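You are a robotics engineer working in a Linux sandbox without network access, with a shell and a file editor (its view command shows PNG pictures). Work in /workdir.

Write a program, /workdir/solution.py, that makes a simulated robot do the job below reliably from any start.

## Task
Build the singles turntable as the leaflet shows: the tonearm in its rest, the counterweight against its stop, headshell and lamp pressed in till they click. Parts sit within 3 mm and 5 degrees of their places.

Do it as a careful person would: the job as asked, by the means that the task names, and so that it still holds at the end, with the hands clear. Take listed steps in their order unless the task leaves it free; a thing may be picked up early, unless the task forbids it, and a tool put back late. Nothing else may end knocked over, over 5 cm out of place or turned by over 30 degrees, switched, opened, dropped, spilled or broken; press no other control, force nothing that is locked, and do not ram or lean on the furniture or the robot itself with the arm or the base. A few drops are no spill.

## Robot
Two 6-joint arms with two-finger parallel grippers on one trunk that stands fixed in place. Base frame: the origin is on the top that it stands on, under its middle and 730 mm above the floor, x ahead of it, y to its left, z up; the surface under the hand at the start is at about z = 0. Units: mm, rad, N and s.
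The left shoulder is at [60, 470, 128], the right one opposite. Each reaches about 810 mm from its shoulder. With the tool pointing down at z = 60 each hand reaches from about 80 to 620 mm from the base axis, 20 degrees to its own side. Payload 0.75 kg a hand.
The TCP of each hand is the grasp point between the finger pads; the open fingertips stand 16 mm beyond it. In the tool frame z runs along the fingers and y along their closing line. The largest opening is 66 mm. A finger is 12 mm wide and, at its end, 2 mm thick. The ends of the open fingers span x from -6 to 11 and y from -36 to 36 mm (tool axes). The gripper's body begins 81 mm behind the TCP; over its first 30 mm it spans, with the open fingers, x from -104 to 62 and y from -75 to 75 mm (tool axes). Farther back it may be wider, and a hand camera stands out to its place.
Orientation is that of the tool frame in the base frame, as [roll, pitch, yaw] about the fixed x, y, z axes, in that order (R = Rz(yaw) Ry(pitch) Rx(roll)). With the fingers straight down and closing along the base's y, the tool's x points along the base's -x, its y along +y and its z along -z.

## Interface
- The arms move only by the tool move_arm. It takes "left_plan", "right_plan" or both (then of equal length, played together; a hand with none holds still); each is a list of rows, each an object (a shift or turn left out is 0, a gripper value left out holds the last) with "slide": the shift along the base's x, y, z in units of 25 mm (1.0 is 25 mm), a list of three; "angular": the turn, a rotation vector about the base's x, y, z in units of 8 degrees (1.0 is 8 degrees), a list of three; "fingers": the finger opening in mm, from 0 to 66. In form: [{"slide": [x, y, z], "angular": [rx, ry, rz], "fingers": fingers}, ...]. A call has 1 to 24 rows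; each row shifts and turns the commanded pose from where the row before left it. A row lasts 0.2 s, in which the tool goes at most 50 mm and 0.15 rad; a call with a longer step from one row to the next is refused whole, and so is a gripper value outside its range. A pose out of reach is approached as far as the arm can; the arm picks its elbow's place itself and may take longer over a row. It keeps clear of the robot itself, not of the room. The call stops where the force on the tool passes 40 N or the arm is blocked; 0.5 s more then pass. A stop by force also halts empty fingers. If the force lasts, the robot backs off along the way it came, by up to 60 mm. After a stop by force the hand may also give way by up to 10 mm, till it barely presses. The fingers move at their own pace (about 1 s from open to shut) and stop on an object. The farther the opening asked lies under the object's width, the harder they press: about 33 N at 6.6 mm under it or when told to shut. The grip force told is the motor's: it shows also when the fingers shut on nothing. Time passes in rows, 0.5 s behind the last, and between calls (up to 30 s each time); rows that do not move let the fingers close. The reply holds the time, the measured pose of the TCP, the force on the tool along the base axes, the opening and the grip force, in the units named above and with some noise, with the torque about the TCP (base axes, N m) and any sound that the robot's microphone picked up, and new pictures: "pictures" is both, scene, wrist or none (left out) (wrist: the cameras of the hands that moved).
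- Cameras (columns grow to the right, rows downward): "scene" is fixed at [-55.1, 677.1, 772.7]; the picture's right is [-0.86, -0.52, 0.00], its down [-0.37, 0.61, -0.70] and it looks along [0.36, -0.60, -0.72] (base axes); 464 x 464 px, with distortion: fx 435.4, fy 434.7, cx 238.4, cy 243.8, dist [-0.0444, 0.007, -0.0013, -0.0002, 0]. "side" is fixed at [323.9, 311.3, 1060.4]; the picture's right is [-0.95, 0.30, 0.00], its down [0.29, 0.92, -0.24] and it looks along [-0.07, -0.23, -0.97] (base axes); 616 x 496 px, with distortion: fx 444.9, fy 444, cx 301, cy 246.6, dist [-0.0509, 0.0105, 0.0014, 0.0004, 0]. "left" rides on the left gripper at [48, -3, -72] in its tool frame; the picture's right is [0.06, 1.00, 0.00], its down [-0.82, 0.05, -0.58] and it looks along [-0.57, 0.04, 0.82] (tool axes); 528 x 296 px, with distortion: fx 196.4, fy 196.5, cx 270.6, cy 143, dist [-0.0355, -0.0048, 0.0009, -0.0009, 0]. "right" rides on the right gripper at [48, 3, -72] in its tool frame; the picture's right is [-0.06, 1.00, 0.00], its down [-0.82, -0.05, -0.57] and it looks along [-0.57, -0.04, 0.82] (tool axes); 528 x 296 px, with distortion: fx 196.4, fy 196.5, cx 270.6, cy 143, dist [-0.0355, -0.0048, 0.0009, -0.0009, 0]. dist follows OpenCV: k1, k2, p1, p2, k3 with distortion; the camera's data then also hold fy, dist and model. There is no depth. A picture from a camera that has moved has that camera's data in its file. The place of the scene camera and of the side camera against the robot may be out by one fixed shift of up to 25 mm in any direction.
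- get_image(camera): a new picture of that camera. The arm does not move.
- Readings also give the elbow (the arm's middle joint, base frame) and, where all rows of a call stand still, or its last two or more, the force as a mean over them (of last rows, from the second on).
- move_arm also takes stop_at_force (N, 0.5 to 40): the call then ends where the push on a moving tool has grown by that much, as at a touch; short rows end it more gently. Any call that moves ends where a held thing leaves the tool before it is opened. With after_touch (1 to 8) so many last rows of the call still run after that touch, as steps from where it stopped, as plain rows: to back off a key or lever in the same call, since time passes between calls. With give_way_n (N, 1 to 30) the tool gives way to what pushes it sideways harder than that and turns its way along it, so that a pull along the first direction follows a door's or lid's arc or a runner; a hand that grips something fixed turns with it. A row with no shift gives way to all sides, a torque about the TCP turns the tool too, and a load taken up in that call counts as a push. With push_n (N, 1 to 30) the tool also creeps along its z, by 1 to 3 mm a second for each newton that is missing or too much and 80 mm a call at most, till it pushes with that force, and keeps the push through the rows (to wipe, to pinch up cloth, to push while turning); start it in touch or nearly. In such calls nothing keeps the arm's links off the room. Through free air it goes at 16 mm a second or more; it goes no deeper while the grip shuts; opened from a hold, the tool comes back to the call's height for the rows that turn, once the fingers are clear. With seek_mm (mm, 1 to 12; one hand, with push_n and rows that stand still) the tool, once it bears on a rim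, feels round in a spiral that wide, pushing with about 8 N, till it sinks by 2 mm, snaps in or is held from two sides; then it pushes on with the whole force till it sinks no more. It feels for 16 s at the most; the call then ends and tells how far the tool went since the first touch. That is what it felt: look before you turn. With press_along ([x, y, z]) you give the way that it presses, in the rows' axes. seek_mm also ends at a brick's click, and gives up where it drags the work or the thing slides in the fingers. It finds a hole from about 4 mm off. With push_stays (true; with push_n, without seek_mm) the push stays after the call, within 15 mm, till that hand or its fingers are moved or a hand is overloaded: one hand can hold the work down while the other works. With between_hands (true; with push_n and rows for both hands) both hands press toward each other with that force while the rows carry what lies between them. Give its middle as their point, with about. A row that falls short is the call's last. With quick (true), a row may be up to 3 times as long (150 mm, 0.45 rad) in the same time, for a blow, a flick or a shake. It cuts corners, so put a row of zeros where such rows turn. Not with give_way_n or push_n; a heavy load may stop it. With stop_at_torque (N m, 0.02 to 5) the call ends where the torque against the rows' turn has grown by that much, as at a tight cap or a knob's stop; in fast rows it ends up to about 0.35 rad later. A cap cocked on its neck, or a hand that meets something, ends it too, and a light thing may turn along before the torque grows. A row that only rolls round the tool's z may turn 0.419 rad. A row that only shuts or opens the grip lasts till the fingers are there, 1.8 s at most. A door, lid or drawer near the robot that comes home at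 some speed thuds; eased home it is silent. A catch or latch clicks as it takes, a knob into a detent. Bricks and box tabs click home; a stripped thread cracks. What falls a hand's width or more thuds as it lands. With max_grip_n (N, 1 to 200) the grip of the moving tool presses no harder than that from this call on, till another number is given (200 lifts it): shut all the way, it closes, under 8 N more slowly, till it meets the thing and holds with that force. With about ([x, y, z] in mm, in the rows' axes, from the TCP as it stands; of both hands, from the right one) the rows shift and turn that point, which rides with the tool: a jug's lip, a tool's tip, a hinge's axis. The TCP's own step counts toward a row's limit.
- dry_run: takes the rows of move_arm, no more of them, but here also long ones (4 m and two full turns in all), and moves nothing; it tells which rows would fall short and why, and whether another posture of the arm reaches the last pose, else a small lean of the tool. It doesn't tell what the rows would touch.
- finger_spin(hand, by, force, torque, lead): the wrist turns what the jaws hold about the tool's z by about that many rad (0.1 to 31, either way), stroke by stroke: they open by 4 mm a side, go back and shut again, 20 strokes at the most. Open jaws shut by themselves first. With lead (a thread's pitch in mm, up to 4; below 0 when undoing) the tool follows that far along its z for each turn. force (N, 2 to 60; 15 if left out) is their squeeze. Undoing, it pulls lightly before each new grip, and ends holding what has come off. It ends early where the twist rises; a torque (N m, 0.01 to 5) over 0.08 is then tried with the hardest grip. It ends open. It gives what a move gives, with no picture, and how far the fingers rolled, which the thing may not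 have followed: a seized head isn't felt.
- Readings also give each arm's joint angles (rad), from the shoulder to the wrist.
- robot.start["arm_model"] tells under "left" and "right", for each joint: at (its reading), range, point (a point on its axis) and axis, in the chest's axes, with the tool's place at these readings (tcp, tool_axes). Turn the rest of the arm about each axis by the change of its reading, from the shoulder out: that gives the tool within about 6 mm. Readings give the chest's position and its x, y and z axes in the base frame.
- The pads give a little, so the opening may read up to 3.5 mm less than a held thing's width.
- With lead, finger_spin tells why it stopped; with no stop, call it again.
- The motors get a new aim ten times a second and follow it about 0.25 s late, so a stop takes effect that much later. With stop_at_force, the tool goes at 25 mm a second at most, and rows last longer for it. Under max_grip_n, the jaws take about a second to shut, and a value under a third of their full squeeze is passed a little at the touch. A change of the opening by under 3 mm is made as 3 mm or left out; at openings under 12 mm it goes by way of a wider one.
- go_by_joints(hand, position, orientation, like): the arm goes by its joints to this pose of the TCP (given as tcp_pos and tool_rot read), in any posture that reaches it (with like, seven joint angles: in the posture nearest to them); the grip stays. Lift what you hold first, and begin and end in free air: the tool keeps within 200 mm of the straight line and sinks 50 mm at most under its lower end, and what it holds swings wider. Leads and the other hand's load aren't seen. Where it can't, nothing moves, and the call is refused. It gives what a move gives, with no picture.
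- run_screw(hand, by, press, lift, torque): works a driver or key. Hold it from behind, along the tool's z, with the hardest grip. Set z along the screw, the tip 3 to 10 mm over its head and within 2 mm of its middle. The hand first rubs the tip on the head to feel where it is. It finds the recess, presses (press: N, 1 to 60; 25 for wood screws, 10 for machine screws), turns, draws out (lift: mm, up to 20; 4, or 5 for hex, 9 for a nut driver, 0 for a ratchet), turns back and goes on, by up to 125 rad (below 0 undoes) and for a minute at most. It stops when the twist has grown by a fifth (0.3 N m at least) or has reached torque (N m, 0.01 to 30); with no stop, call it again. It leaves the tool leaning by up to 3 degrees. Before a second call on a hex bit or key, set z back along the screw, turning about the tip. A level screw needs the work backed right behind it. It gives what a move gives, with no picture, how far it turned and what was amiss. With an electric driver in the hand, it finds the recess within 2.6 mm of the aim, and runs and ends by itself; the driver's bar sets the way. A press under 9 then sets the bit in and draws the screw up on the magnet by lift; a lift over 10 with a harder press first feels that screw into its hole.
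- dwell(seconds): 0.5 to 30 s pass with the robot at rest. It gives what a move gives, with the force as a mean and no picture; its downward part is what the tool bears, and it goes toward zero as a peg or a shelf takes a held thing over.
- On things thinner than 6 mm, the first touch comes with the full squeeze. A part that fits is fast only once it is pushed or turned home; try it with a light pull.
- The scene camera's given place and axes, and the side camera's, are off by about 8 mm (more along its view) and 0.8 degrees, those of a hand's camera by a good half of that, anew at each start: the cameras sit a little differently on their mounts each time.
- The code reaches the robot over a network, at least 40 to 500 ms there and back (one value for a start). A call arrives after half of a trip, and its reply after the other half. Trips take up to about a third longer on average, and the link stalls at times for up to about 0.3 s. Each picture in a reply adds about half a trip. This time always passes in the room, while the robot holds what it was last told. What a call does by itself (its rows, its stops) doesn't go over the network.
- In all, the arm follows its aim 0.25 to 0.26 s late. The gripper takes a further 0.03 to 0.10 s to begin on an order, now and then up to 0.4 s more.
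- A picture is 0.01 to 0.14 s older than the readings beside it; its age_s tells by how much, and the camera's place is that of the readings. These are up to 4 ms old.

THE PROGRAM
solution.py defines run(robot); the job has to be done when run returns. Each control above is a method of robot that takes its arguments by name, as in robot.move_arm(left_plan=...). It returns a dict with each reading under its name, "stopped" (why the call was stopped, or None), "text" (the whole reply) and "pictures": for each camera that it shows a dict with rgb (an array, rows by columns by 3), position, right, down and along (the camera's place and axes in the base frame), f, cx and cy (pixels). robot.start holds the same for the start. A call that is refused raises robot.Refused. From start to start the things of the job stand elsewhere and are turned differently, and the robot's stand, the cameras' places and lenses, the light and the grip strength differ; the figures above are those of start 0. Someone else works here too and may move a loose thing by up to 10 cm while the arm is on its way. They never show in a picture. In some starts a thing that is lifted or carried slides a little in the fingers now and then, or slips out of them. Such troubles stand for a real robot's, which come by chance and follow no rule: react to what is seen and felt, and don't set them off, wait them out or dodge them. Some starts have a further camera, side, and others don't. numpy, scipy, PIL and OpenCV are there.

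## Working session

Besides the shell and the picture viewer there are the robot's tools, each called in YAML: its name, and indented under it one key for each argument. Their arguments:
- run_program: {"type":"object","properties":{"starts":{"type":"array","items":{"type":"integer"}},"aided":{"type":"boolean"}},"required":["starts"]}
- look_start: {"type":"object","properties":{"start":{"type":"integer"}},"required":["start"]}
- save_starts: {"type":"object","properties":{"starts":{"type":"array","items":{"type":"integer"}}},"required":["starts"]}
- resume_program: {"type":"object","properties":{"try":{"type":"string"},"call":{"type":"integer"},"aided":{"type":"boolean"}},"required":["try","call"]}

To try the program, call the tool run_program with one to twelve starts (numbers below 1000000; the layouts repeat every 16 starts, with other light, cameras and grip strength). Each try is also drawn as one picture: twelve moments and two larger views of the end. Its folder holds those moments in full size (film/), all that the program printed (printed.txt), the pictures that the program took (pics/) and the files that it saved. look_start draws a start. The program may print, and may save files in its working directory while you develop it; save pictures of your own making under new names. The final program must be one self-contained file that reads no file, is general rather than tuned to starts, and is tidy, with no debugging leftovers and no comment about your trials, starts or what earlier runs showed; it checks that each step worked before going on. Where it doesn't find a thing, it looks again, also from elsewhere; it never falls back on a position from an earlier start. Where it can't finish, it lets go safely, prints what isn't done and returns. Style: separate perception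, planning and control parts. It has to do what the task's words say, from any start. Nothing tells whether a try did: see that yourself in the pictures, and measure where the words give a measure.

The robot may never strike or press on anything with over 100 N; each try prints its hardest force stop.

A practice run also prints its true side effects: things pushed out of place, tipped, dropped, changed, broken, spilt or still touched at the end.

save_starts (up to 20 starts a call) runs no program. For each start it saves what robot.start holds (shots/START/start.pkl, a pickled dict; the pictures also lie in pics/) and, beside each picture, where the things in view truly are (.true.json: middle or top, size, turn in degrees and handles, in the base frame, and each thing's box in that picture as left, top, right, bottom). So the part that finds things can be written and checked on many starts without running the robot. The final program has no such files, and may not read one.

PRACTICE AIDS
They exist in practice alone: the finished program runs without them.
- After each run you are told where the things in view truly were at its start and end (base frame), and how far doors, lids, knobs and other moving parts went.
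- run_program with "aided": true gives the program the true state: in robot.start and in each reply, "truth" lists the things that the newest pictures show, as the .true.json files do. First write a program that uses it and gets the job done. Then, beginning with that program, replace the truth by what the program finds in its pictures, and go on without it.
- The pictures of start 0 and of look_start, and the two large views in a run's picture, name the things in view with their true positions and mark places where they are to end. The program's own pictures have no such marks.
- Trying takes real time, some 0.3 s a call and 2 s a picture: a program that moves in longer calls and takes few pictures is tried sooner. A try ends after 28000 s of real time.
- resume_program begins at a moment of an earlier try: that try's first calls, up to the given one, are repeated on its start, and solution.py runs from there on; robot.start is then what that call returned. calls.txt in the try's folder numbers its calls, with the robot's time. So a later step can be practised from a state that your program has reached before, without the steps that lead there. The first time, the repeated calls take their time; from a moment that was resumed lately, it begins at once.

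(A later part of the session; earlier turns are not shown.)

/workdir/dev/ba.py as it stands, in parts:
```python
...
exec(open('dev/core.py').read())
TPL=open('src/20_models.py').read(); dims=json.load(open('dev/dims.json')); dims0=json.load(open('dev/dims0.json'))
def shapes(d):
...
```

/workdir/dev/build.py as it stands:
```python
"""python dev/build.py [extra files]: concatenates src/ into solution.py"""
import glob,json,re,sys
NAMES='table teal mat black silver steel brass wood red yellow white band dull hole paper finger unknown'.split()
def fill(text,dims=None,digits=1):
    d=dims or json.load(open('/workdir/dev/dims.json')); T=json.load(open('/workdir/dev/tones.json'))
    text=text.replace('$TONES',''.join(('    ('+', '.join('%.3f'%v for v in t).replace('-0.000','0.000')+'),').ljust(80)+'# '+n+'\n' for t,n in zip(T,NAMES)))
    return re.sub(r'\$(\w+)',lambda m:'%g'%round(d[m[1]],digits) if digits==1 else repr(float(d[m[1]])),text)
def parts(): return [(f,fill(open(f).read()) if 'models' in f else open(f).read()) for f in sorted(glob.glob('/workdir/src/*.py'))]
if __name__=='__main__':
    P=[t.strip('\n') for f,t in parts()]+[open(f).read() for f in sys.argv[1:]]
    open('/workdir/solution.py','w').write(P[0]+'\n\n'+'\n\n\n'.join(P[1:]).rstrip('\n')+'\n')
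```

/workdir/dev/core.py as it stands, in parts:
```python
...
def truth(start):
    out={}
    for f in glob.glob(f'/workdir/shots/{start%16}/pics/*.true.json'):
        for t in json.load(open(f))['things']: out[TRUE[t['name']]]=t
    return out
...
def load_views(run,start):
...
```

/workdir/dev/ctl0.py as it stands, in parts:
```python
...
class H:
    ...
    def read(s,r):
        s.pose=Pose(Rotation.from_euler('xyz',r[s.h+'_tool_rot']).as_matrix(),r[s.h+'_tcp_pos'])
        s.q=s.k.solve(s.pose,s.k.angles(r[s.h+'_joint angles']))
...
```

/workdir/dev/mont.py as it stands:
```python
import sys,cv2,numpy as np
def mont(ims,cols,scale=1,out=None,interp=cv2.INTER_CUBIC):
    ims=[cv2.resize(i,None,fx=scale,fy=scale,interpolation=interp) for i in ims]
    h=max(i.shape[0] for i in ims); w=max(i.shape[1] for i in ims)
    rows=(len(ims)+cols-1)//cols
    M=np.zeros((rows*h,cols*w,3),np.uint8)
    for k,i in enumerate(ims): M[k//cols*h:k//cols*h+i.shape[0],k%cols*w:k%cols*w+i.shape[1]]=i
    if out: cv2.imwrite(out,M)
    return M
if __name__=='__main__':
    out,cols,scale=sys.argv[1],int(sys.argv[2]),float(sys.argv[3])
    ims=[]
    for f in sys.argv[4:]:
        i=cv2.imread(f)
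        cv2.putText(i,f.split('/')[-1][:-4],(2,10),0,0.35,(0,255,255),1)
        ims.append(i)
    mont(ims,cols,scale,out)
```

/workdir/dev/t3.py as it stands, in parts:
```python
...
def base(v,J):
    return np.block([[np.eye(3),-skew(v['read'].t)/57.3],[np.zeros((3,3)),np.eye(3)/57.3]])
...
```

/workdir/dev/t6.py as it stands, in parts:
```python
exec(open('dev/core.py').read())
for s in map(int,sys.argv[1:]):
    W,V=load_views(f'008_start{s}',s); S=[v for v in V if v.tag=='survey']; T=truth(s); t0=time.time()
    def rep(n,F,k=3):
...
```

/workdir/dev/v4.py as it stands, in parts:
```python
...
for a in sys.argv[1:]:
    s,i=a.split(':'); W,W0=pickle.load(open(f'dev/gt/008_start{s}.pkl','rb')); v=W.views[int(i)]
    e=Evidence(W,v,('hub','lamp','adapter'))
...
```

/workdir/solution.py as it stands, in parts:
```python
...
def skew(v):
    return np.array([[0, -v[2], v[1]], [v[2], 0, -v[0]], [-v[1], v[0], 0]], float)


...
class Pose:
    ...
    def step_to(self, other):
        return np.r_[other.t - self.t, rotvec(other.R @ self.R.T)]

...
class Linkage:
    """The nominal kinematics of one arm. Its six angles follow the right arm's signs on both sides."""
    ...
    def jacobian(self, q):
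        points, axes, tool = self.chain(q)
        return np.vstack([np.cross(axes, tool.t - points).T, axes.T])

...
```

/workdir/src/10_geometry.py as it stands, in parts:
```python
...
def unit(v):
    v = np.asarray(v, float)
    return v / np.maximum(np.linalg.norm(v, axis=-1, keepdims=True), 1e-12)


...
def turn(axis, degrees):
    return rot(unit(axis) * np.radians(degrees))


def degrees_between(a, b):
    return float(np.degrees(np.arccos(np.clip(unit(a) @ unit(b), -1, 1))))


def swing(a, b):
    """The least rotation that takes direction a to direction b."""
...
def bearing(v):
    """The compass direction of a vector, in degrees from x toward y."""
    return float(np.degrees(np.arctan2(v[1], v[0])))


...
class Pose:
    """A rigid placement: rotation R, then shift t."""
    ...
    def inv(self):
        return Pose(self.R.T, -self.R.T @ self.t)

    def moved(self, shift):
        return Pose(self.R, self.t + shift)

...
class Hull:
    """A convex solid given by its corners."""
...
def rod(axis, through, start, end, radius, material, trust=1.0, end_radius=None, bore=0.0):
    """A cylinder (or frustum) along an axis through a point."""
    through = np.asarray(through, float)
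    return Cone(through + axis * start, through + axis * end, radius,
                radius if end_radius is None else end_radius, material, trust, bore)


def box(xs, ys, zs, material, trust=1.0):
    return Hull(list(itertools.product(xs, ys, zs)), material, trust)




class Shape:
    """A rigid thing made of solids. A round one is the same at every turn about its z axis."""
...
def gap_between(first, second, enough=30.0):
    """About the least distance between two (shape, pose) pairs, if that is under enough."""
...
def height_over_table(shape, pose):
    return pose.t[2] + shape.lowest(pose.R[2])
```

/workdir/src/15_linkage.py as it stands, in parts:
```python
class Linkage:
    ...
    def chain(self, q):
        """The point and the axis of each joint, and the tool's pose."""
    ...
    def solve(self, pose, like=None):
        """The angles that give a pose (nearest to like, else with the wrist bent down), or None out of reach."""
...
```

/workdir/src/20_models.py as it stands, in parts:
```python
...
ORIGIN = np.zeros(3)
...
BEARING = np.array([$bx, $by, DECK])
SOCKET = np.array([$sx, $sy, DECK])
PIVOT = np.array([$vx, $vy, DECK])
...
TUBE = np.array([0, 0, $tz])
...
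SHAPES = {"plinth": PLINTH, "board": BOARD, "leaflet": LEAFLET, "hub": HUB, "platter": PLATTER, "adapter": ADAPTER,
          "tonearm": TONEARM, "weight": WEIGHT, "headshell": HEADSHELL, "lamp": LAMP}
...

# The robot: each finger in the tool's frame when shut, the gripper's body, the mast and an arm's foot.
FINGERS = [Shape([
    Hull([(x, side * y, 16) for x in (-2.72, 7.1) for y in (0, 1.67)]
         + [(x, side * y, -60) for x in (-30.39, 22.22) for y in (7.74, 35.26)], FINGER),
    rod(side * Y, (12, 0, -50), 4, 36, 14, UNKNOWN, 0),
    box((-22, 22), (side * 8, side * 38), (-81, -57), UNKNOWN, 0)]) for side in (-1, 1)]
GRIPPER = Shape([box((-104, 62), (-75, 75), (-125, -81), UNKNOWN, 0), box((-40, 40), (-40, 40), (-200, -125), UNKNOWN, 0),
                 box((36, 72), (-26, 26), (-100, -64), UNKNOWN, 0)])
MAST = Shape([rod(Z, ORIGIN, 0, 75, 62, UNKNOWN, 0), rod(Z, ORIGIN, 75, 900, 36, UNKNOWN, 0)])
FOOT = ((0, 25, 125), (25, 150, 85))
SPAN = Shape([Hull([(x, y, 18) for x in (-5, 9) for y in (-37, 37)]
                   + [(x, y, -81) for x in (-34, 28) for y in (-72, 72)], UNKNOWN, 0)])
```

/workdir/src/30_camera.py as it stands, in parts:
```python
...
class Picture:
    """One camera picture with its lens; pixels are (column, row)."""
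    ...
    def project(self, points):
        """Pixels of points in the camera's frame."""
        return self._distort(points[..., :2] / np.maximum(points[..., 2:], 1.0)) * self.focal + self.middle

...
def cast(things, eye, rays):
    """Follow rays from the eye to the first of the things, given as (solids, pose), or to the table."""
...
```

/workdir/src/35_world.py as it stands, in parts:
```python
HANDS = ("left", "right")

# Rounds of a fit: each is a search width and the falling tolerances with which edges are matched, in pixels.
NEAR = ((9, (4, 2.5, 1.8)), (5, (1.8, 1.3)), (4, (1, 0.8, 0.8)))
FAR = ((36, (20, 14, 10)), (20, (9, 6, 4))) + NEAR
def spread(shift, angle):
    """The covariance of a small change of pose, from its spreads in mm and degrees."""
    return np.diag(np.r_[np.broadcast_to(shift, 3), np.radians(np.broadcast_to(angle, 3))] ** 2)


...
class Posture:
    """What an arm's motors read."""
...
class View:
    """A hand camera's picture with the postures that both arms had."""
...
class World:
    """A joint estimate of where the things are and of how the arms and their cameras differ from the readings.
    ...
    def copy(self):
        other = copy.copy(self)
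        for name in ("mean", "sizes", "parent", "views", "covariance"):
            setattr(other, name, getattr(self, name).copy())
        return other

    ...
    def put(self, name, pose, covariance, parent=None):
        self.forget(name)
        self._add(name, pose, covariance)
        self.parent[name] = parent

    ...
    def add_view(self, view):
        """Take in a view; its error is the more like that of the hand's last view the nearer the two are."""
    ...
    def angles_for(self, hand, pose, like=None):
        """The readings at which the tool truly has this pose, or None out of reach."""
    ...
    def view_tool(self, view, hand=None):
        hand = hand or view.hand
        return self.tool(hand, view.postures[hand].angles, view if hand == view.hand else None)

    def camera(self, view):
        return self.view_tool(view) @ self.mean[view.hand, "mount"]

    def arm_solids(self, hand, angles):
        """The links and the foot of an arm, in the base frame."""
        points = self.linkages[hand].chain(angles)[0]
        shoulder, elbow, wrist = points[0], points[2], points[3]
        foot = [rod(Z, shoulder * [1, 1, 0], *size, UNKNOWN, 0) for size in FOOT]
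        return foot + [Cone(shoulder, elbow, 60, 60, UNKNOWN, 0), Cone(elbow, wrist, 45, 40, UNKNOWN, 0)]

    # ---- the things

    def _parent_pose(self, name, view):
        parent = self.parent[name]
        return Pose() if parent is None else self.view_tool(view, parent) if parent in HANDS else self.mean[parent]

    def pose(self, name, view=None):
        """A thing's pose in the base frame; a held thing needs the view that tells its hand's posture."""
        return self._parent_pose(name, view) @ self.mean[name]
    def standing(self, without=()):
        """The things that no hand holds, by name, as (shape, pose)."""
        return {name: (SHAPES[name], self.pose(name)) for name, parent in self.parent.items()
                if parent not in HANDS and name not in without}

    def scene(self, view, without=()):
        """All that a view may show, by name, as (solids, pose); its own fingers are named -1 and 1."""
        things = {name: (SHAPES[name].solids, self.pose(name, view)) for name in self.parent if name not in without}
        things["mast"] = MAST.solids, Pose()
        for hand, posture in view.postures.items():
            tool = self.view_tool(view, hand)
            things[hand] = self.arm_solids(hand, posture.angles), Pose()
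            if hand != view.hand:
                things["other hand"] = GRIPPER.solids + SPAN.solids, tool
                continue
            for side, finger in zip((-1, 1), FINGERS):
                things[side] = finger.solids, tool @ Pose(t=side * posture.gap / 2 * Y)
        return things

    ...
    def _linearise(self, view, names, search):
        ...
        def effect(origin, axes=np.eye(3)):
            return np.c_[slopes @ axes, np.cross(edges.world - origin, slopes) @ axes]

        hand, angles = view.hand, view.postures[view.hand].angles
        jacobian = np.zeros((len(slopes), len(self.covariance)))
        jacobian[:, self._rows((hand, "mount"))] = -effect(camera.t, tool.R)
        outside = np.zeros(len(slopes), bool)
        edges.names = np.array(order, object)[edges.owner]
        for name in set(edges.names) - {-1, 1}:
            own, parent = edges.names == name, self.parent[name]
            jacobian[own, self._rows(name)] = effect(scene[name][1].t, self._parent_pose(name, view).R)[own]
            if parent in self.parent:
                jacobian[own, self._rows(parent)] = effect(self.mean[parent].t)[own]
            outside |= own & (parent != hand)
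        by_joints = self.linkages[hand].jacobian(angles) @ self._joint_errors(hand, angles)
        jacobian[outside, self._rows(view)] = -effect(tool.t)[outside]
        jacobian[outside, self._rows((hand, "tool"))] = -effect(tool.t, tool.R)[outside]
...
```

```bash
cd /workdir && python - <<'EOF'
s=open('src/20_models.py').read()
old=s[s.index("MAST = Shape("):]
new='''SPAN = Shape([Hull([(x, y, 18) for x in (-5, 9) for y in (-37, 37)]
                   + [(x, y, -81) for x in (-34, 28) for y in (-72, 72)], UNKNOWN, 0)])
MAST = Shape([rod(Z, ORIGIN, 0, 75, 62, UNKNOWN, 0), rod(Z, ORIGIN, 75, 900, 36, UNKNOWN, 0)])
FOOT = Shape([rod(Z, ORIGIN, 0, 25, 125, UNKNOWN, 0), rod(Z, ORIGIN, 25, 150, 85, UNKNOWN, 0)])
UPPER_ARM = Shape([rod(Z, ORIGIN, 0, 306, 60, UNKNOWN, 0)])
FOREARM = Shape([rod(Z, ORIGIN, 0, 300, 45, UNKNOWN, 0, 40)])


def finger_parts(tool, opening):
    return [(finger, tool @ Pose(t=side * opening / 2 * Y)) for side, finger in zip((-1, 1), FINGERS)]


def arm_parts(linkage, angles):
    """The foot, the upper arm and the forearm as (shape, pose)."""
    shoulder, _, elbow, wrist = linkage.chain(angles)[0][:4]
    return [(FOOT, Pose(t=shoulder * [1, 1, 0])), (UPPER_ARM, Pose(swing(Z, elbow - shoulder), shoulder)),
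            (FOREARM, Pose(swing(Z, wrist - elbow), elbow))]
'''
s=s.replace(old,new).replace("the gripper's body, the mast and an arm's foot.","the gripper's body, the fingers' span, the mast and an arm.")
open('src/20_models.py','w').write(s)
s=open('src/35_world.py').read()
old=s[s.index("    def arm_solids("):s.index("    # ---- the things")]
s=s.replace(old,"")
old=s[s.index("            things[hand] = self.arm_solids"):s.index("        return things")]
new='''            for index, (shape, pose) in enumerate(arm_parts(self.linkages[hand], posture.angles)):
                things[hand, index] = shape.solids, pose
            if hand != view.hand:
                things["other hand"] = GRIPPER.solids + SPAN.solids, tool
                continue
            for side, (shape, pose) in zip(OWN_FINGERS, finger_parts(tool, posture.gap)):
                things[side] = shape.solids, pose
'''
s=s.replace(old,new).replace("things[hand, index]",'things[f"{hand} arm {index}"]')
s=s.replace('HANDS = ("left", "right")\n','HANDS = ("left", "right")\nOTHER = {"left": "right", "right": "left"}\nOWN_FINGERS = ["one finger", "other finger"]\n')
s=s.replace("as (solids, pose); its own fingers are named -1 and 1.","as (solids, pose).").replace("set(edges.names) - {-1, 1}","set(edges.names) - set(OWN_FINGERS)")
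open('src/35_world.py','w').write(s)
s=open('dev/t6.py').read().replace("[-1,1]","OWN_FINGERS"); open('dev/t6.py','w').write(s)
s=open('src/10_geometry.py').read().replace("material, trust)\n\n\n\n\nclass Shape","material, trust)\n\n\nclass Shape"); open('src/10_geometry.py','w').write(s)
EOF
cat > src/50_plan.py <<'EOF'
# ======================================================================================
# Planning
# ======================================================================================

class Unable(Exception):
    """A step cannot be done as things stand."""


WIDEST = 66.0
PAD = 2.2
STANDOFF = 55


def spins(step):
    return [Pose(turn(Z, angle)) for angle in range(0, 360, step)]


def pointing(compass, tilt):
    """The tool's axes when it points down, leaning by tilt toward a compass direction that its camera faces."""
    return turn(Z, compass) @ turn(Y, 180 - tilt)


def backed(tool, distance):
    return tool @ Pose(t=-distance * Z)


@dataclass(eq=False)
class Grip:
    """A way to hold a part: its pose in the tool's frame, the spot between the pads and its width there."""
    held: Pose
    spot: np.ndarray
    width: float
    cost: float = 0.0


def grips(middle, across, width, cost=0.0, rolls=(0,)):
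    """The grips from all sides that close along a line through a part, from deep ones to those at the very tips."""
    found = []
    for lean, roll, depth in itertools.product(range(0, 360, 15), rolls, (4, 8, 11, 13)):
        R, spot = swing(Y, across) @ turn(Y, lean) @ turn(Z, roll), np.array([PAD, 0, depth])
        found.append(Grip(Pose(R, middle - R @ spot).inv, spot, width, cost + (depth - 4) ** 2 / 40))
    return found


@dataclass
class Part:
    """What the job needs to know of a part. Its seat, and the way that it goes on, are in its mate's frame."""
    grips: list
    alike: list         # the turns that leave it as it was
    mate: str
    seat: Pose
    way: np.ndarray
    depth: float        # how far before its seat it first meets its mate
    seated_alike: list = None
    clicks: bool = False

    def seats(self, mate):
        return [mate @ self.seat @ turn_ for turn_ in self.seated_alike or self.alike]


BOTH_WAYS = (0, 180)
PARTS = {
    "hub": Part(grips(35.5 * Z, Y, 50) + grips(58 * Z, Y, 6.6, 8), spins(15),
                "plinth", Pose(t=BEARING - 25.2 * Z), -Z, 29.6),
    "platter": Part(grips(20 * Z, X + Y, 40.3), spins(90), "hub", Pose(t=41.3 * Z), -Z, 36, spins(15)),
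    "adapter": Part(grips(5.5 * Z, Y, 37), spins(15), "hub", Pose(t=66.6 * Z), -Z, 10.6),
    "tonearm": Part(grips(22 * Z, Y, 25.8, rolls=BOTH_WAYS), [Pose()], "plinth", Pose(t=PIVOT + 26 * Z), -Z, 20.9),
    "weight": Part(grips(ORIGIN, Y, 31.5), spins(15) + [spin @ Pose(turn(X, 180)) for spin in spins(15)],
                   "tonearm", Pose(turn(Y, 90), TUBE + 30 * X), -X, 29.1),
    "headshell": Part(grips(np.array([-28, 0, -3]), Y, 18.8, rolls=BOTH_WAYS), [Pose()],
                      "tonearm", Pose(t=TUBE - 120.8 * X), X, 10.4, clicks=True),
    "lamp": Part(grips(26 * Z, Y, 14) + grips(31 * Z, Y, 14, 0.5) + grips(20 * Z, Y, 14, 0.5), spins(15),
                 "plinth", Pose(t=SOCKET + 0.7 * Z), -Z, 11.4, clicks=True)}


def as_it_rests(name, pose):
    """A loose part's pose, trued up where it stands or lies about level; a round one gets a level y axis."""
    shape, axis = SHAPES[name], pose.R[:, 2]
    rests = [Z, -Z] + ([unit(axis * [1, 1, 0])] if shape.is_round and abs(axis[2]) < 0.5 else [])
    R = next((swing(axis, rest) for rest in rests if degrees_between(axis, rest) < 6), np.eye(3)) @ pose.R
    if shape.is_round:
        R = swing(Z, R[:, 2]) @ turn(Z, bearing(R[:, 2]) if abs(R[2, 2]) < 0.999 else 0)
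    return Pose(R, pose(shape.centre) - R @ shape.centre)


@dataclass
class Stance:
    """A hand at a part, to take it or to leave it."""
    hand: str
    grip: Grip
    tool: Pose
    opening: float
    cost: float


def home(world, hand):
    """The angles at which an arm waits, out of the other's way."""
    linkage = world.linkages[hand]
    return linkage.solve(Pose(pointing(0, 0), linkage.base.t + [230, 0, 110]))


class Planner:
    """Finds clear poses and ways for one hand among the things, with the other arm at home or as given."""

    def __init__(self, world, hand, other=None):
        self.world, self.hand, self.linkage = world, hand, world.linkages[hand]
        other = other or Posture(home(world, OTHER[hand]), WIDEST)
        tool = world.tool(OTHER[hand], other.angles)
        self.things = world.standing()
        self.robot = [(MAST, Pose()), (GRIPPER, tool), *finger_parts(tool, other.gap),
                      *arm_parts(world.linkages[OTHER[hand]], other.angles)]

    def clearance(self, angles, opening, load=None, without=(), enough=15.0):
        """How near the arm and its load, given as (shape, pose in the tool), come to anything."""
        tool = self.world.tool(self.hand, angles)
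        foot, upper, fore = arm_parts(self.linkage, angles)
        near = [thing for name, thing in self.things.items() if name not in without] + self.robot + [foot]
        moving = [(part, 0) for part in finger_parts(tool, opening)] + [((GRIPPER, tool), 5), (fore, 10)]
        if load:
            moving.append(((load[0], tool @ load[1]), 0))
        least = min([height_over_table(*part) - margin for part, margin in moving]
                    + [enough, gap_between((GRIPPER, tool), upper, enough)])
        for (part, margin), thing in itertools.product(moving, near):
            if least > -3:
                least = min(least, gap_between(part, thing, least + margin) - margin)
        return least

    def reach(self, tool):
        """The angles for a pose of the tool and how awkward they are, or None."""
        angles = self.world.angles_for(self.hand, tool)
        room = self.linkage.room(angles)
        if room < 0.04:
            return None
        return angles, (max(0.35 - room, 0) / 0.15) ** 2 + (angles[3] / 1.2) ** 2 + (angles[5] / 4) ** 2

    # ---- stances

    def stance(self, name, grip, poses, away, like=None, under=np.inf):
        """The best stance at a part in any of some like poses; away is how the part moves there or from there."""
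        tools = [pose @ grip.held.inv for pose in poses]
        best = None
        for cost, tool in sorted(((lean_cost(tool, like), tool) for tool in tools), key=lambda pair: pair[0]):
            if cost >= under:
                break
            reached = self.reach(tool)
            if not reached or cost + reached[1] >= under:
                continue
            for spare, extra in ((18, 0), (9, 1.5)):
                opening = min(grip.width + spare, WIDEST)
                total = cost + reached[1] + extra
                total += self._crowding(name, grip, tool, opening, away) if total < under else np.inf
                if total < under:
                    best, under = Stance(self.hand, grip, tool, opening, total), total
        return best

    def _crowding(self, name, grip, tool, opening, away):
        """The cost of how near the hand comes to other things at a stance, and on its ways there and back."""
        if min(gap_between(part, (SHAPES[name], tool @ grip.held), 4)
               for part in finger_parts(tool, opening) + [(GRIPPER, tool)]) < 2:
            return np.inf
        checks = [(tool, opening, 0.6), (tool, grip.width, 0.6), (backed(tool, 5), opening, 2),
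                  (backed(tool, 20), opening, 3), (backed(tool, STANDOFF), opening, 4),
                  (tool.moved(away / 3), grip.width, 1.5), (tool.moved(away), grip.width, 3)]
        cost = 0
        for pose, gap, least in checks:
            reached = self.reach(pose)
            clear = self.clearance(reached[0], gap, without=[name], enough=least + 4) if reached else -1
            if clear < least:
                return np.inf
            cost = max(cost, 4 * (1 - (clear - least) / 4) ** 2)
        return cost

    def taking(self, name, grip, like=None, under=np.inf):
        pose = as_it_rests(name, self.world.pose(name))
        return self.stance(name, grip, [pose @ turn_ for turn_ in PARTS[name].alike], 45 * Z, like, under)

    def leaving(self, name, grip, like=None, under=np.inf):
        part, mate = PARTS[name], self.world.pose(PARTS[name].mate)
        return self.stance(name, grip, part.seats(mate), -(part.depth + 15) * mate.R @ part.way, like, under)

    # ---- ways

    def route(self, start, goal, opening, load=None):
        """The postures to pass from start to goal through free air, as low as is safe."""
        ends = [self.clearance(angles, opening, load) for angles in (start, goal)]
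        best, best_spare = None, -np.inf
        for height in (0, 110, 140, 180, 230, 290, 350):
            stops = [start, self._raised(start, height), self._raised(goal, height), goal]
            way = np.vstack([np.linspace(a, b, 2 + int(self._distance(a, b) / 20)) for a, b in zip(stops, stops[1:])])
            spare = np.inf
            for angles in way:
                wanted = min(15, *(end - 1.5 + 0.2 * self._distance(angles, at) for end, at in zip(ends, (start, goal))))
                spare = min(spare, self.clearance(angles, opening, load) - wanted)
                if spare < min(best_spare, 0):
                    break
            if spare >= 0:
                return stops[1:]
            if spare > best_spare:
                best, best_spare = stops[1:], spare
        if best_spare < -8:
            raise Unable("no clear way for the arm")
        return best

    def _distance(self, a, b):
        return float(np.linalg.norm((a - b) * [450, 450, 400, 200, 200, 110]))

    def _raised(self, angles, height):
        """The posture that has the tool at least this high, drawn toward the shoulder where the arm falls short."""
        tool = self.linkage.pose(angles)
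        rise = max(height - tool.t[2], 0)
        for share in (0, 0.3, 0.6, 1):
            inward = unit((self.linkage.base.t - tool.t) * [1, 1, 0]) * share * rise
            raised = self.linkage.solve(tool.moved(rise * Z + inward), angles)
            if self.linkage.room(raised) > 0:
                return raised
        return angles

    def viewpoint(self, target, start, distance=70, earlier=(), without=()):
        """Angles from which the hand's camera sees a point well, and from another side than the earlier views."""
        options = []
        for compass, tilt, further in itertools.product(range(0, 360, 30), (-15, 0, 15, 30), (0, 40)):
            tool = backed(Pose(pointing(compass, tilt), target), distance + further)
            reached = self.reach(tool)
            if reached:
                eye = tool(self.world.mean[self.hand, "mount"].t)
                repeated = sum(max(1 - degrees_between(eye - target, other - target) / 45, 0) for other in earlier)
                cost = reached[1] + self._distance(start, reached[0]) / 200 + 8 * repeated + further / 15
                options.append((cost + (tilt / 25) ** 2, reached[0], eye))
        things = [(shape.solids, pose) for name, (shape, pose) in self.things.items() if name not in without]
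        spots = target + 10 * np.array([ORIGIN, X, -X, Y, -Y])
        best, under = None, np.inf
        for cost, angles, eye in sorted(options, key=lambda option: option[0]):
            if cost < under and self.clearance(angles, WIDEST) >= 15:
                free = cast(things, eye, unit(spots - eye)).distance > np.linalg.norm(spots - eye, axis=1) - 12
                cost += 10 * (1 - free.mean())
                if cost < under:
                    best, under = angles, cost
        return best, under


def lean_cost(tool, like=None):
    """A tool works best pointing down, and a stance that was chosen before is not given up for a trifle."""
    lean = np.degrees(np.arccos(np.clip(-tool.R[2, 2], -1, 1)))
    change = 0 if like is None else min(np.linalg.norm(tool.R - like.R) * 8, 3)
    return (lean / 22) ** 2 + change if lean < 80 else np.inf


def choose_grip(world, name, like=None):
    """The best stance to take a part such that the same hand can seat it, or None."""
    part = PARTS[name]
    loose = [as_it_rests(name, world.pose(name)) @ turn_ for turn_ in part.alike]
    seats = part.seats(world.pose(part.mate))
    tool = like and like.tool

    def least(grip, poses, like=None):
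        return min(lean_cost(pose @ grip.held.inv, like) for pose in poses)

    bounds = sorted(((grip.cost + least(grip, loose, tool) + least(grip, seats), grip) for grip in part.grips),
                    key=lambda pair: pair[0])
    planners = [Planner(world, hand) for hand in HANDS]
    best, under = None, 60.0
    for (bound, grip), planner in itertools.product(bounds, planners):
        extra = grip.cost + 3 * bool(like and like.hand != planner.hand)
        if bound < under:
            take = planner.taking(name, grip, tool, under - extra - least(grip, seats))
            leave = take and planner.leaving(name, grip, None, under - extra - take.cost)
            if leave:
                best, under = take, extra + take.cost + leave.cost
    return best
EOF
cat > dev/p1.py <<'EOF'
exec(open('dev/core.py').read())
for s in map(int,sys.argv[1:]):
    W,V=load_views(f'008_start{s}',s); G,_=pickle.load(open(f'dev/gt/008_start{s}.pkl','rb'))
    for n in G.parent: W.put(n,G.pose(n),spread(1,1))
    for n,p in PARTS.items():
        t0=time.time(); st=choose_grip(W,n)
        if st:
            P=Planner(W,st.hand); lv=P.leaving(n,st.grip)
            print(s,n,'%.1fs'%(time.time()-t0),st.hand,'depth',st.grip.spot[2],'w',st.grip.width,'take lean %.0f c%.1f op%.0f'%(degrees_between(st.tool.R[:,2],-Z),st.cost,st.opening),'leave lean %.0f c%.1f op%.0f'%(degrees_between(lv.tool.R[:,2],-Z),lv.cost,lv.opening))
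        else: print(s,n,'%.1fs'%(time.time()-t0),'NONE')
        W.put(n,W.pose(p.mate)@p.seat,spread(1,1))
EOF
export OMP_NUM_THREADS=1 OPENBLAS_NUM_THREADS=1; timeout 550 python dev/p1.py 3 2 4 9 > /tmp/a.txt 2>&1 & timeout 550 python dev/p1.py 7 10 14 15 > /tmp/b.txt 2>&1; wait; cat /tmp/a.txt /tmp/b.txt | cut -c1-110
```

```text
3 hub 3.8s left depth 11.0 w 50 take lean 15 c0.5 op66 leave lean 15 c0.5 op66
3 platter 0.2s left depth 4.0 w 40.3 take lean 0 c0.0 op58 leave lean 0 c0.0 op58
3 adapter 6.3s NONE
3 tonearm 0.3s right depth 4.0 w 25.8 take lean 15 c0.5 op44 leave lean 15 c0.6 op44
3 weight 1.2s right depth 8.0 w 31.5 take lean 15 c0.5 op50 leave lean 21 c1.0 op50
3 headshell 0.2s right depth 8.0 w 18.8 take lean 0 c0.0 op37 leave lean 0 c0.1 op37
3 lamp 7.6s NONE
2 hub 1.9s right depth 11.0 w 50 take lean 0 c0.0 op66 leave lean 0 c0.0 op66
2 platter 0.2s left depth 4.0 w 40.3 take lean 0 c0.0 op58 leave lean 0 c0.0 op58
2 adapter 0.1s NONE
2 tonearm 0.1s right depth 4.0 w 25.8 take lean 0 c0.0 op44 leave lean 0 c0.0 op44
2 weight 0.2s right depth 4.0 w 31.5 take lean 0 c0.0 op50 leave lean 0 c0.0 op50
2 headshell 0.1s right depth 8.0 w 18.8 take lean 0 c0.0 op37 leave lean 0 c0.1 op37
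2 lamp 4.3s right depth 11.0 w 14 take lean 30 c6.0 op32 leave lean 60 c9.1 op32
4 hub 2.4s right depth 11.0 w 50 take lean 15 c0.5 op66 leave lean 15 c0.5 op66
4 platter 0.2s left depth 4.0 w 40.3 take lean 0 c0.0 op58 leave lean 0 c0.0 op58
4 adapter 5.7s right depth 13.0 w 37 take lean 22 c1.6 op55 leave lean 15 c3.1 op55
4 tonearm 0.1s right depth 4.0 w 25.8 take lean 0 c0.0 op44 leave lean 0 c0.1 op44
4 weight 0.2s right depth 4.0 w 31.5 take lean 0 c0.0 op50 leave lean 0 c0.1 op50
4 headshell 0.2s right depth 8.0 w 18.8 take lean 0 c0.0 op37 leave lean 0 c0.1 op37
4 lamp 7.7s NONE
9 hub 1.4s right depth 11.0 w 50 take lean 0 c0.0 op66 leave lean 0 c0.0 op66
9 platter 0.3s left depth 4.0 w 40.3 take lean 0 c0.0 op58 leave lean 0 c0.0 op58
9 adapter 6.4s right depth 13.0 w 37 take lean 34 c2.5 op55 leave lean 0 c1.4 op55
9 tonearm 0.1s right depth 4.0 w 25.8 take lean 0 c0.0 op44 leave lean 0 c0.1 op44
9 weight 0.2s right depth 4.0 w 31.5 take lean 0 c0.0 op50 leave lean 0 c0.0 op50
9 headshell 0.2s right depth 8.0 w 18.8 take lean 0 c0.1 op37 leave lean 0 c0.1 op37
9 lamp 7.2s right depth 13.0 w 14 take lean 21 c7.0 op23 leave lean 75 c18.8 op32
7 hub 2.9s right depth 11.0 w 50 take lean 15 c0.7 op66 leave lean 15 c0.5 op66
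7 platter 0.2s left depth 4.0 w 40.3 take lean 0 c0.0 op58 leave lean 0 c0.0 op58
7 adapter 4.4s right depth 13.0 w 37 take lean 25 c2.9 op55 leave lean 15 c3.5 op55
7 tonearm 0.1s right depth 4.0 w 25.8 take lean 0 c0.0 op44 leave lean 0 c0.1 op44
7 weight 0.3s right depth 4.0 w 31.5 take lean 0 c0.0 op50 leave lean 0 c0.1 op50
7 headshell 0.1s right depth 8.0 w 18.8 take lean 0 c0.0 op37 leave lean 0 c0.1 op37
7 lamp 2.5s NONE
10 hub 2.7s right depth 11.0 w 50 take lean 1 c0.3 op66 leave lean 30 c2.2 op66
10 platter 0.2s left depth 4.0 w 40.3 take lean 0 c0.0 op58 leave lean 0 c0.0 op58
10 adapter 9.5s left depth 13.0 w 37 take lean 15 c1.3 op55 leave lean 15 c3.1 op55
10 tonearm 0.1s right depth 4.0 w 25.8 take lean 0 c0.0 op44 leave lean 0 c0.1 op44
10 weight 0.3s right depth 4.0 w 31.5 take lean 0 c0.1 op50 leave lean 0 c0.1 op50
10 headshell 0.2s right depth 8.0 w 18.8 take lean 0 c0.1 op37 leave lean 0 c0.1 op37
10 lamp 6.5s left depth 13.0 w 14 take lean 30 c4.1 op23 leave lean 60 c9.4 op32
14 hub 0.4s NONE
14 platter 0.1s left depth 4.0 w 40.3 take lean 0 c0.0 op58 leave lean 0 c0.0 op58
14 adapter 5.3s NONE
14 tonearm 0.3s right depth 4.0 w 25.8 take lean 15 c0.5 op44 leave lean 15 c0.6 op44
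14 weight 1.2s right depth 8.0 w 31.5 take lean 15 c0.5 op50 leave lean 21 c1.0 op50
14 headshell 0.2s right depth 8.0 w 18.8 take lean 0 c0.0 op37 leave lean 0 c0.1 op37
14 lamp 4.8s NONE
15 hub 3.9s right depth 11.0 w 50 take lean 27 c1.8 op66 leave lean 30 c2.2 op66
15 platter 0.3s left depth 4.0 w 40.3 take lean 0 c0.0 op58 leave lean 0 c0.0 op58
15 adapter 8.0s right depth 13.0 w 37 take lean 31 c3.2 op55 leave lean 0 c1.4 op55
15 tonearm 0.1s right depth 4.0 w 25.8 take lean 0 c0.0 op44 leave lean 0 c0.1 op44
15 weight 0.2s right depth 4.0 w 31.5 take lean 0 c0.1 op50 leave lean 0 c0.0 op50
15 headshell 0.2s right depth 8.0 w 18.8 take lean 0 c0.0 op37 leave lean 0 c0.1 op37
15 lamp 6.1s NONE
```

```bash
cd /workdir && cat > dev/p2.py <<'EOF'
exec(open('dev/core.py').read())
for s,n in ((3,'adapter'),(3,'lamp'),(4,'lamp'),(7,'lamp'),(14,'hub'),(14,'adapter'),(14,'lamp'),(15,'lamp'),(9,'lamp'),(2,'lamp'),(10,'lamp')):
    W,V=load_views(f'008_start{s}',s); G,_=pickle.load(open(f'dev/gt/008_start{s}.pkl','rb'))
    for m in G.parent: W.put(m,G.pose(m),spread(1,1))
    for m,p in PARTS.items():
        if m==n: break
        W.put(m,W.pose(p.mate)@p.seat,spread(1,1))
    P=as_it_rests(n,W.pose(n)); me=(SHAPES[n],P)
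    print(s,n,'at',P(SHAPES[n].centre).round(),'axis',P.R[:,2],'h %.1f'%height_over_table(*me),{k:round(g,1) for k,o in W.standing([n]).items() if (g:=gap_between(me,o))<30},'plinth',W.pose('plinth').t.round(),'true',np.array(truth(s)[n]['centre']))
    for h in HANDS[::-1]:
        pl=Planner(W,h); T={};Lv={}
        for g in PARTS[n].grips:
            if g.spot[2]<11 or g.cost>2.6 or (n=='lamp' and g.cost not in (49/40,81/40)): continue
            a=g.held.R[:,2]; key=round(np.degrees(np.arctan2(a[0],a[2])))
            if pl.taking(n,g): T.setdefault(int(g.spot[2]),[]).append(key)
            if pl.leaving(n,g): Lv.setdefault(int(g.spot[2]),[]).append(key)
        print('   ',h,'take',{k:sorted(v) for k,v in T.items()},'leave',{k:sorted(v) for k,v in Lv.items()})
        if T: break
EOF
timeout 550 python dev/p2.py
```

```text
3 adapter at [ 483. -122.    8.] axis [0. 0. 1.] h 0.5 {} plinth [325. 100.  -0.] true [ 482. -122.    8.]
    right take {13: [-180, -165, -150, 150, 165], 11: [-180]} leave {}
3 lamp at [270. -79.   8.] axis [-0.99 -0.15 -0.  ] h 1.1 {'plinth': 22.1} plinth [325. 100.  -0.] true [270. -79.   8.]
    right take {13: [-105, -90, -75, 90, 105]} leave {11: [-180, -165, -150, 150, 165], 13: [-180, -165, -150, 150, 165]}
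4 lamp at [ 291. -246.   25.] axis [-0.57  0.82 -0.  ] h 17.6 {'board': 1.6} plinth [275.  50.   0.] true [ 291. -246.   24.]
    right take {11: [-105, -90, -75, -60, 60, 75, 90, 105, 120], 13: [-120, -105, -90, -75, -60, 60, 75, 90, 105, 120]} leave {11: [-180, -165, -150, 150, 165], 13: [-180, -165, -150, 150, 165]}
7 lamp at [ 210. -174.   22.] axis [-0.19  0.73 -0.66] h 1.7 {'board': 2.0} plinth [275.  50.  -0.] true [ 209. -175.   21.]
    right take {11: [-45, -30, -15, 15, 30, 45, 60], 13: [-45, -30, -15, 15, 30, 45, 60]} leave {11: [-180, -165, -150, 150, 165], 13: [-180, -165, -150, 150, 165]}
14 hub at [510. -81.  26.] axis [0.95 0.3  0.  ] h 0.8 {'board': 6.6} plinth [325. 100.   0.] true [510. -81.  25.]
    right take {11: [-90, -75, -60, 60, 75, 90], 13: [-90, -75, -60, 60, 75, 90]} leave {11: [-150, -135], 13: [-150, -135]}
14 adapter at [ 400. -344.    9.] axis [0. 0. 1.] h 1.4 {'board': 1.0} plinth [325. 100.   0.] true [ 401. -343.    8.]
    right take {13: [-180, -165, -150, -135, 150, 165], 11: [-180, -165, 165]} leave {}
14 lamp at [ 358. -124.   25.] axis [ 0.66  0.75 -0.  ] h 17.7 {'board': 1.7} plinth [325. 100.   0.] true [ 358. -125.   24.]
    right take {13: [-90, -75, -60, 60, 75, 90, 105], 11: [-90, -75]} leave {11: [-180, -165, -150, 150, 165], 13: [-180, -165, -150, 150, 165]}
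15 lamp at [ 216. -241.    9.] axis [ 0.77  0.64 -0.  ] h 1.4 {'board': 8.1} plinth [275.  -0.   0.] true [ 216. -240.    7.]
    right take {11: [90, 105], 13: [75, 90, 105]} leave {11: [-180, -165, -150, 135, 150, 165], 13: [-180, -165, -150, 135, 150, 165]}
9 lamp at [ 311. -168.   10.] axis [-0.75 -0.66 -0.  ] h 2.4 {'plinth': 3.4, 'board': 11.7} plinth [274.   0.   0.] true [ 311. -168.    7.]
    right take {13: [-120, -105, 105, 120], 11: [-120]} leave {11: [-180, -165, -150, 135, 150, 165], 13: [-180, -165, -150, 135, 150, 165]}
2 lamp at [ 268. -314.   25.] axis [-0.95 -0.31  0.  ] h 17.7 {'board': 1.3} plinth [275. -50.  -0.] true [ 268. -314.   23.]
    right take {13: [-105, -90, 105, 120]} leave {11: [-180, -165, -150, -135, -120, -105, 120, 135, 150, 165], 13: [-180, -165, -150, -135, -120, -105, 120, 135, 150, 165]}
10 lamp at [ 214. -169.   24.] axis [ 0.19  0.98 -0.  ] h 17.0 {'board': 1.0} plinth [225. 101.  -0.] true [ 214. -169.   23.]
    right take {13: [-90, -75, -60, 75, 90, 105, 120], 11: [105, 120]} leave {11: [-180, -165, -150, 150, 165], 13: [-180, -165, -150, 150, 165]}
```

```bash
cd /workdir && cat > src/60_control.py <<'EOF'
# ======================================================================================
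# Control
# ======================================================================================

class Arms:
    """Both arms. Their joints are soft and stick, so each arm's aim is kept apart from where the arm has got to."""

    JUMPS = np.array([1.5, 4, 3, 4, 4, 3]) / 1000     # by about this much a joint misses when it is moved a little

    def __init__(self, robot):
        self.robot, start = robot, robot.start
        chest = Pose(np.transpose(start["chest axes"]), start["chest position"])
        self.linkages = {hand: Linkage(start["arm_model"][hand], chest) for hand in HANDS}
        self._read(start)
        self.aims = {hand: self.angles(hand) for hand in HANDS}

    def _read(self, reply):
        self.reply, self.postures, self.told = reply, {}, {}
        for hand, linkage in self.linkages.items():
            self.told[hand] = Pose(Rotation.from_euler("xyz", reply[f"{hand}_tool_rot"]).as_matrix(),
                                   reply[f"{hand}_tcp_pos"])
            rough = linkage.angles(reply[f"{hand}_joint angles"])
            fine = linkage.solve(self.told[hand], rough)
            angles = fine if fine is not None and np.abs(fine - rough).max() < 0.05 else rough
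            self.postures[hand] = Posture(angles, reply[f"{hand}_finger_gap"])

    def angles(self, hand):
        return self.postures[hand].angles

    def gap(self, hand):
        return self.postures[hand].gap

    def view(self, hand):
        return View(hand, Picture(self.robot.get_image(camera=hand)["pictures"][hand]), self.postures)

    def band(self, hand, angles):
        """How far each joint trails its aim."""
        linkage = self.linkages[hand]
        radius = np.hypot(*(linkage.pose(angles).t - linkage.base.t)[:2])
        return np.array([3, 0.047 * radius, 7, 4.5, 6.5, 3.5]) / 1000

    def _call(self, hand, rows, **options):
        """Play rows, and tell why they stopped early, if they did."""
        for first in range(0, len(rows), 24):
            self._read(self.robot.move_arm(**{f"{hand}_plan": rows[first:first + 24]}, **options))
            if self.reply["stopped"]:
                self.aims[hand] = self.angles(hand)
                return self.reply["stopped"]
        return None

    def _play(self, hand, aims, stride=30, **options):
        """Lead an arm's aim through some postures, joint by joint in step."""
        linkage, rows = self.linkages[hand], []
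        for start, end in zip([self.aims[hand]] + aims, aims):
            for count in itertools.count(1):
                poses = [linkage.pose(angles) for angles in np.linspace(start, end, count + 1)]
                steps = np.array([a.step_to(b) for a, b in zip(poses, poses[1:])])
                if np.linalg.norm(steps.reshape(-1, 2, 3) / [[stride], [stride / 260]], axis=2).max() < 1:
                    break
            rows += [{"slide": list(step[:3] / 25), "angular": list(np.degrees(step[3:]) / 8)} for step in steps]
        self.aims[hand] = aims[-1]
        return self._call(hand, rows, **options)

    def follow(self, hand, stops, stride=30, **options):
        """Pass through some postures, leading each joint by as much as it trails."""
        last, lead, aims = self.angles(hand), self.aims[hand] - self.angles(hand), []
        for stop in stops:
            if np.abs(stop - last).max() > 1e-4:
                lead = np.where(np.abs(stop - last) > 0.002, np.sign(stop - last) * self.band(hand, stop), lead)
                aims.append(stop + lead)
                last = stop
        return self._play(hand, aims, stride, **options) if aims else None

    def settle(self, hand, goal, point, weights, tolerance, tries=8):
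        """Bring a point of the tool to where it is at the goal's angles, by the joints that do so most surely.

        The weights turn the point's shift and the tool's turn into the miss that counts. Returns that miss.
        """
        linkage, extra = self.linkages[hand], np.zeros(6)
        slopes = linkage.jacobian(goal)
        slopes[:3] -= skew(linkage.pose(goal).R @ point) @ slopes[3:]
        slopes = weights @ slopes
        for _ in range(tries):
            before = self.angles(hand)
            miss = slopes @ (goal - before)
            if np.linalg.norm(miss) < tolerance:
                break
            step = self._surest_step(slopes, miss)
            if not step.any():
                break
            aim = np.where(step != 0, before + step + np.sign(step) * (self.band(hand, goal) + extra), self.aims[hand])
            if self._play(hand, [aim]):
                break
            stuck = (step != 0) & (np.abs(self.angles(hand) - before) < 0.3 * np.abs(step))
            extra = np.where(stuck, extra + 0.6 * self.JUMPS, np.where(step != 0, 0, extra))
        return float(np.linalg.norm(slopes @ (goal - self.angles(hand))))

    def _surest_step(self, slopes, miss):
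        best, least = np.zeros(6), miss @ miss
        for used in map(np.flatnonzero, itertools.product((0, 1), repeat=6)):
            if len(used):
                step = np.zeros(6)
                step[used] = np.linalg.lstsq(slopes[:, used], miss, rcond=None)[0]
                expected = ((miss - slopes @ step) ** 2).sum() + 0.3 * ((slopes * self.JUMPS)[:, used] ** 2).sum()
                if expected < least:
                    best, least = step, expected
        return best

    def fingers(self, hand, opening):
        self._call(hand, [{"fingers": float(opening)}, {}])

    def seek(self, hand, way, force, width):
        self._call(hand, [{}], push_n=force, seek_mm=width, press_along=list(way))
        self.aims[hand] = self.angles(hand)
EOF
cat > dev/rec.py <<'EOF'
import pickle as _pickle, traceback as _tb, time as _time
class Rec:
    """records every call"""
    def __init__(s,robot):
        s.robot=robot; s.start=robot.start; s.Refused=robot.Refused; s.log=[('start',{},robot.start)]; s.notes=[]
    def __getattr__(s,n):
        f=getattr(s.robot,n)
        def g(**k):
            try: r=f(**k)
            except s.Refused as e: s.log.append((n,k,('refused',str(e)))); raise
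            s.log.append((n,k,r)); return r
        return g
    def save(s): _pickle.dump((s.log,s.notes),open('rec.pkl','wb'))
EOF
cat > dev/e_grip.py <<'EOF'
def run(robot):
    rec=Rec(robot); A=Arms(rec); V=[]
    def go(h,P): A.follow(h,[A.linkages[h].solve(P)])
    try:
        go('left',Pose(pointing(-60,30),(300,260,300)))
        go('left',Pose(pointing(-90,70),(330,130,300)))
        for c,t in ((0,0),(45,0),(90,0),(135,0),(180,0),(90,60),(90,90)):
            go('right',Pose(pointing(c,t),(330,-90,220) if t==0 else (330,-40,330)))
            V.append(A.view('left'))
        go('right',Pose(pointing(90,0),(330,-90,220)));go('right',Pose(pointing(0,0),(330,-90,220)));go('right',Pose(pointing(-90,0),(330,-90,220))); V.append(A.view('left'))
        A.fingers('right',10); V.append(A.view('left'))
    except Exception: _tb.print_exc()
    rec.save()
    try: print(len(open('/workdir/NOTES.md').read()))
    except Exception as e: print(repr(e))
EOF
python dev/build.py dev/rec.py dev/e_grip.py && python -c "import ast;ast.parse(open('solution.py').read())"
```

```text
(no output)
```

run_program:
  starts: [2]

```text
start 2: the program ran to its end; ended at 39 s after 22 calls; force stops 0; side effects: none; picture: runs/011_start2/film.png
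truly, at the start (base frame, mm): spoked platter middle [155.0, 270.0, 12.0], turned -92.0 degrees; spindle hub middle [442.0, -92.0, 39.0], turned 60.0 degrees; tonearm middle [324.0, -465.0, 45.0], turned -84.0 degrees; centre adapter middle [319.0, -230.0, 8.0], turned -167.0 degrees; counterweight middle [369.0, -391.0, 32.0], turned -84.0 degrees; headshell middle [228.0, -405.0, 35.0], turned -84.0 degrees; stylus lamp middle [268.0, -314.0, 23.0], turned -73.0 degrees; parts board middle [299.0, -393.0, 31.0], turned -84.0 degrees; turntable plinth middle [275.0, -50.0, 54.0], turned -90.0 degrees
truly, at the end (base frame, mm): spoked platter middle [155.0, 270.0, 12.0], turned -92.0 degrees; spindle hub middle [442.0, -92.0, 39.0], turned 60.0 degrees; tonearm middle [324.0, -465.0, 45.0], turned -84.0 degrees; centre adapter middle [319.0, -230.0, 8.0], turned -167.0 degrees; counterweight middle [369.0, -391.0, 32.0], turned -84.0 degrees; headshell middle [228.0, -405.0, 35.0], turned -84.0 degrees; stylus lamp middle [268.0, -314.0, 23.0], turned -73.0 degrees; turntable plinth middle [275.0, -50.0, 54.0], turned -90.0 degrees; turntable leaflet middle [599.0, -9.0, 133.0], turned -87.0 degrees; parts board middle [299.0, -393.0, 31.0], turned -84.0 degrees
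1081
```

```bash
cd /workdir && cat >> dev/core.py <<'EOF'
def load_rec(run):
    log,notes=pickle.load(open(f'runs/{run}/rec.pkl','rb')); return log,notes
def rec_views(run):
    log,_=load_rec(run); st=log[0][2]
    class R: start=st
    A=Arms(R); M={h:A.told[h].inv@Picture(st['pictures'][h]).told for h in HANDS}; V=[]
    for i,(n,k,r) in enumerate(log[1:],1):
        if isinstance(r,tuple): continue
        if 'left_tcp_pos' in r: A._read(r)
        for h in HANDS:
            if h in r.get('pictures',{}): v=View(h,Picture(r['pictures'][h]),A.postures); v.tag=str(i); v.call=i; V.append(v)
    return World(A.linkages,M),V
EOF
cat > dev/v9.py <<'EOF'
exec(open('dev/core.py').read())
W,V=rec_views('011_start2'); ims=[]
for v in V:
    im=v.picture.rgb[:,:,::-1]; im=(255*(im/255)**0.6).astype(np.uint8)
    im=cv2.resize(im,None,fx=1.5,fy=1.5,interpolation=cv2.INTER_CUBIC); W.add_view(v); C=W.camera(v); T=W.view_tool(v,'right')
    for s in GRIPPER.solids:
        for i,j in s.edges:
            u=(v.picture.project(C.inv(T(np.linspace(s.corners[i],s.corners[j],10))))+.5)*1.5
            cv2.polylines(im,[u.astype(np.int32)],False,(255,0,255),1)
    ims.append(im[:330,160:660].copy())
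mont(ims,3,1,'pics/m.png')
EOF
python dev/v9.py
```

```text
(no output)
```

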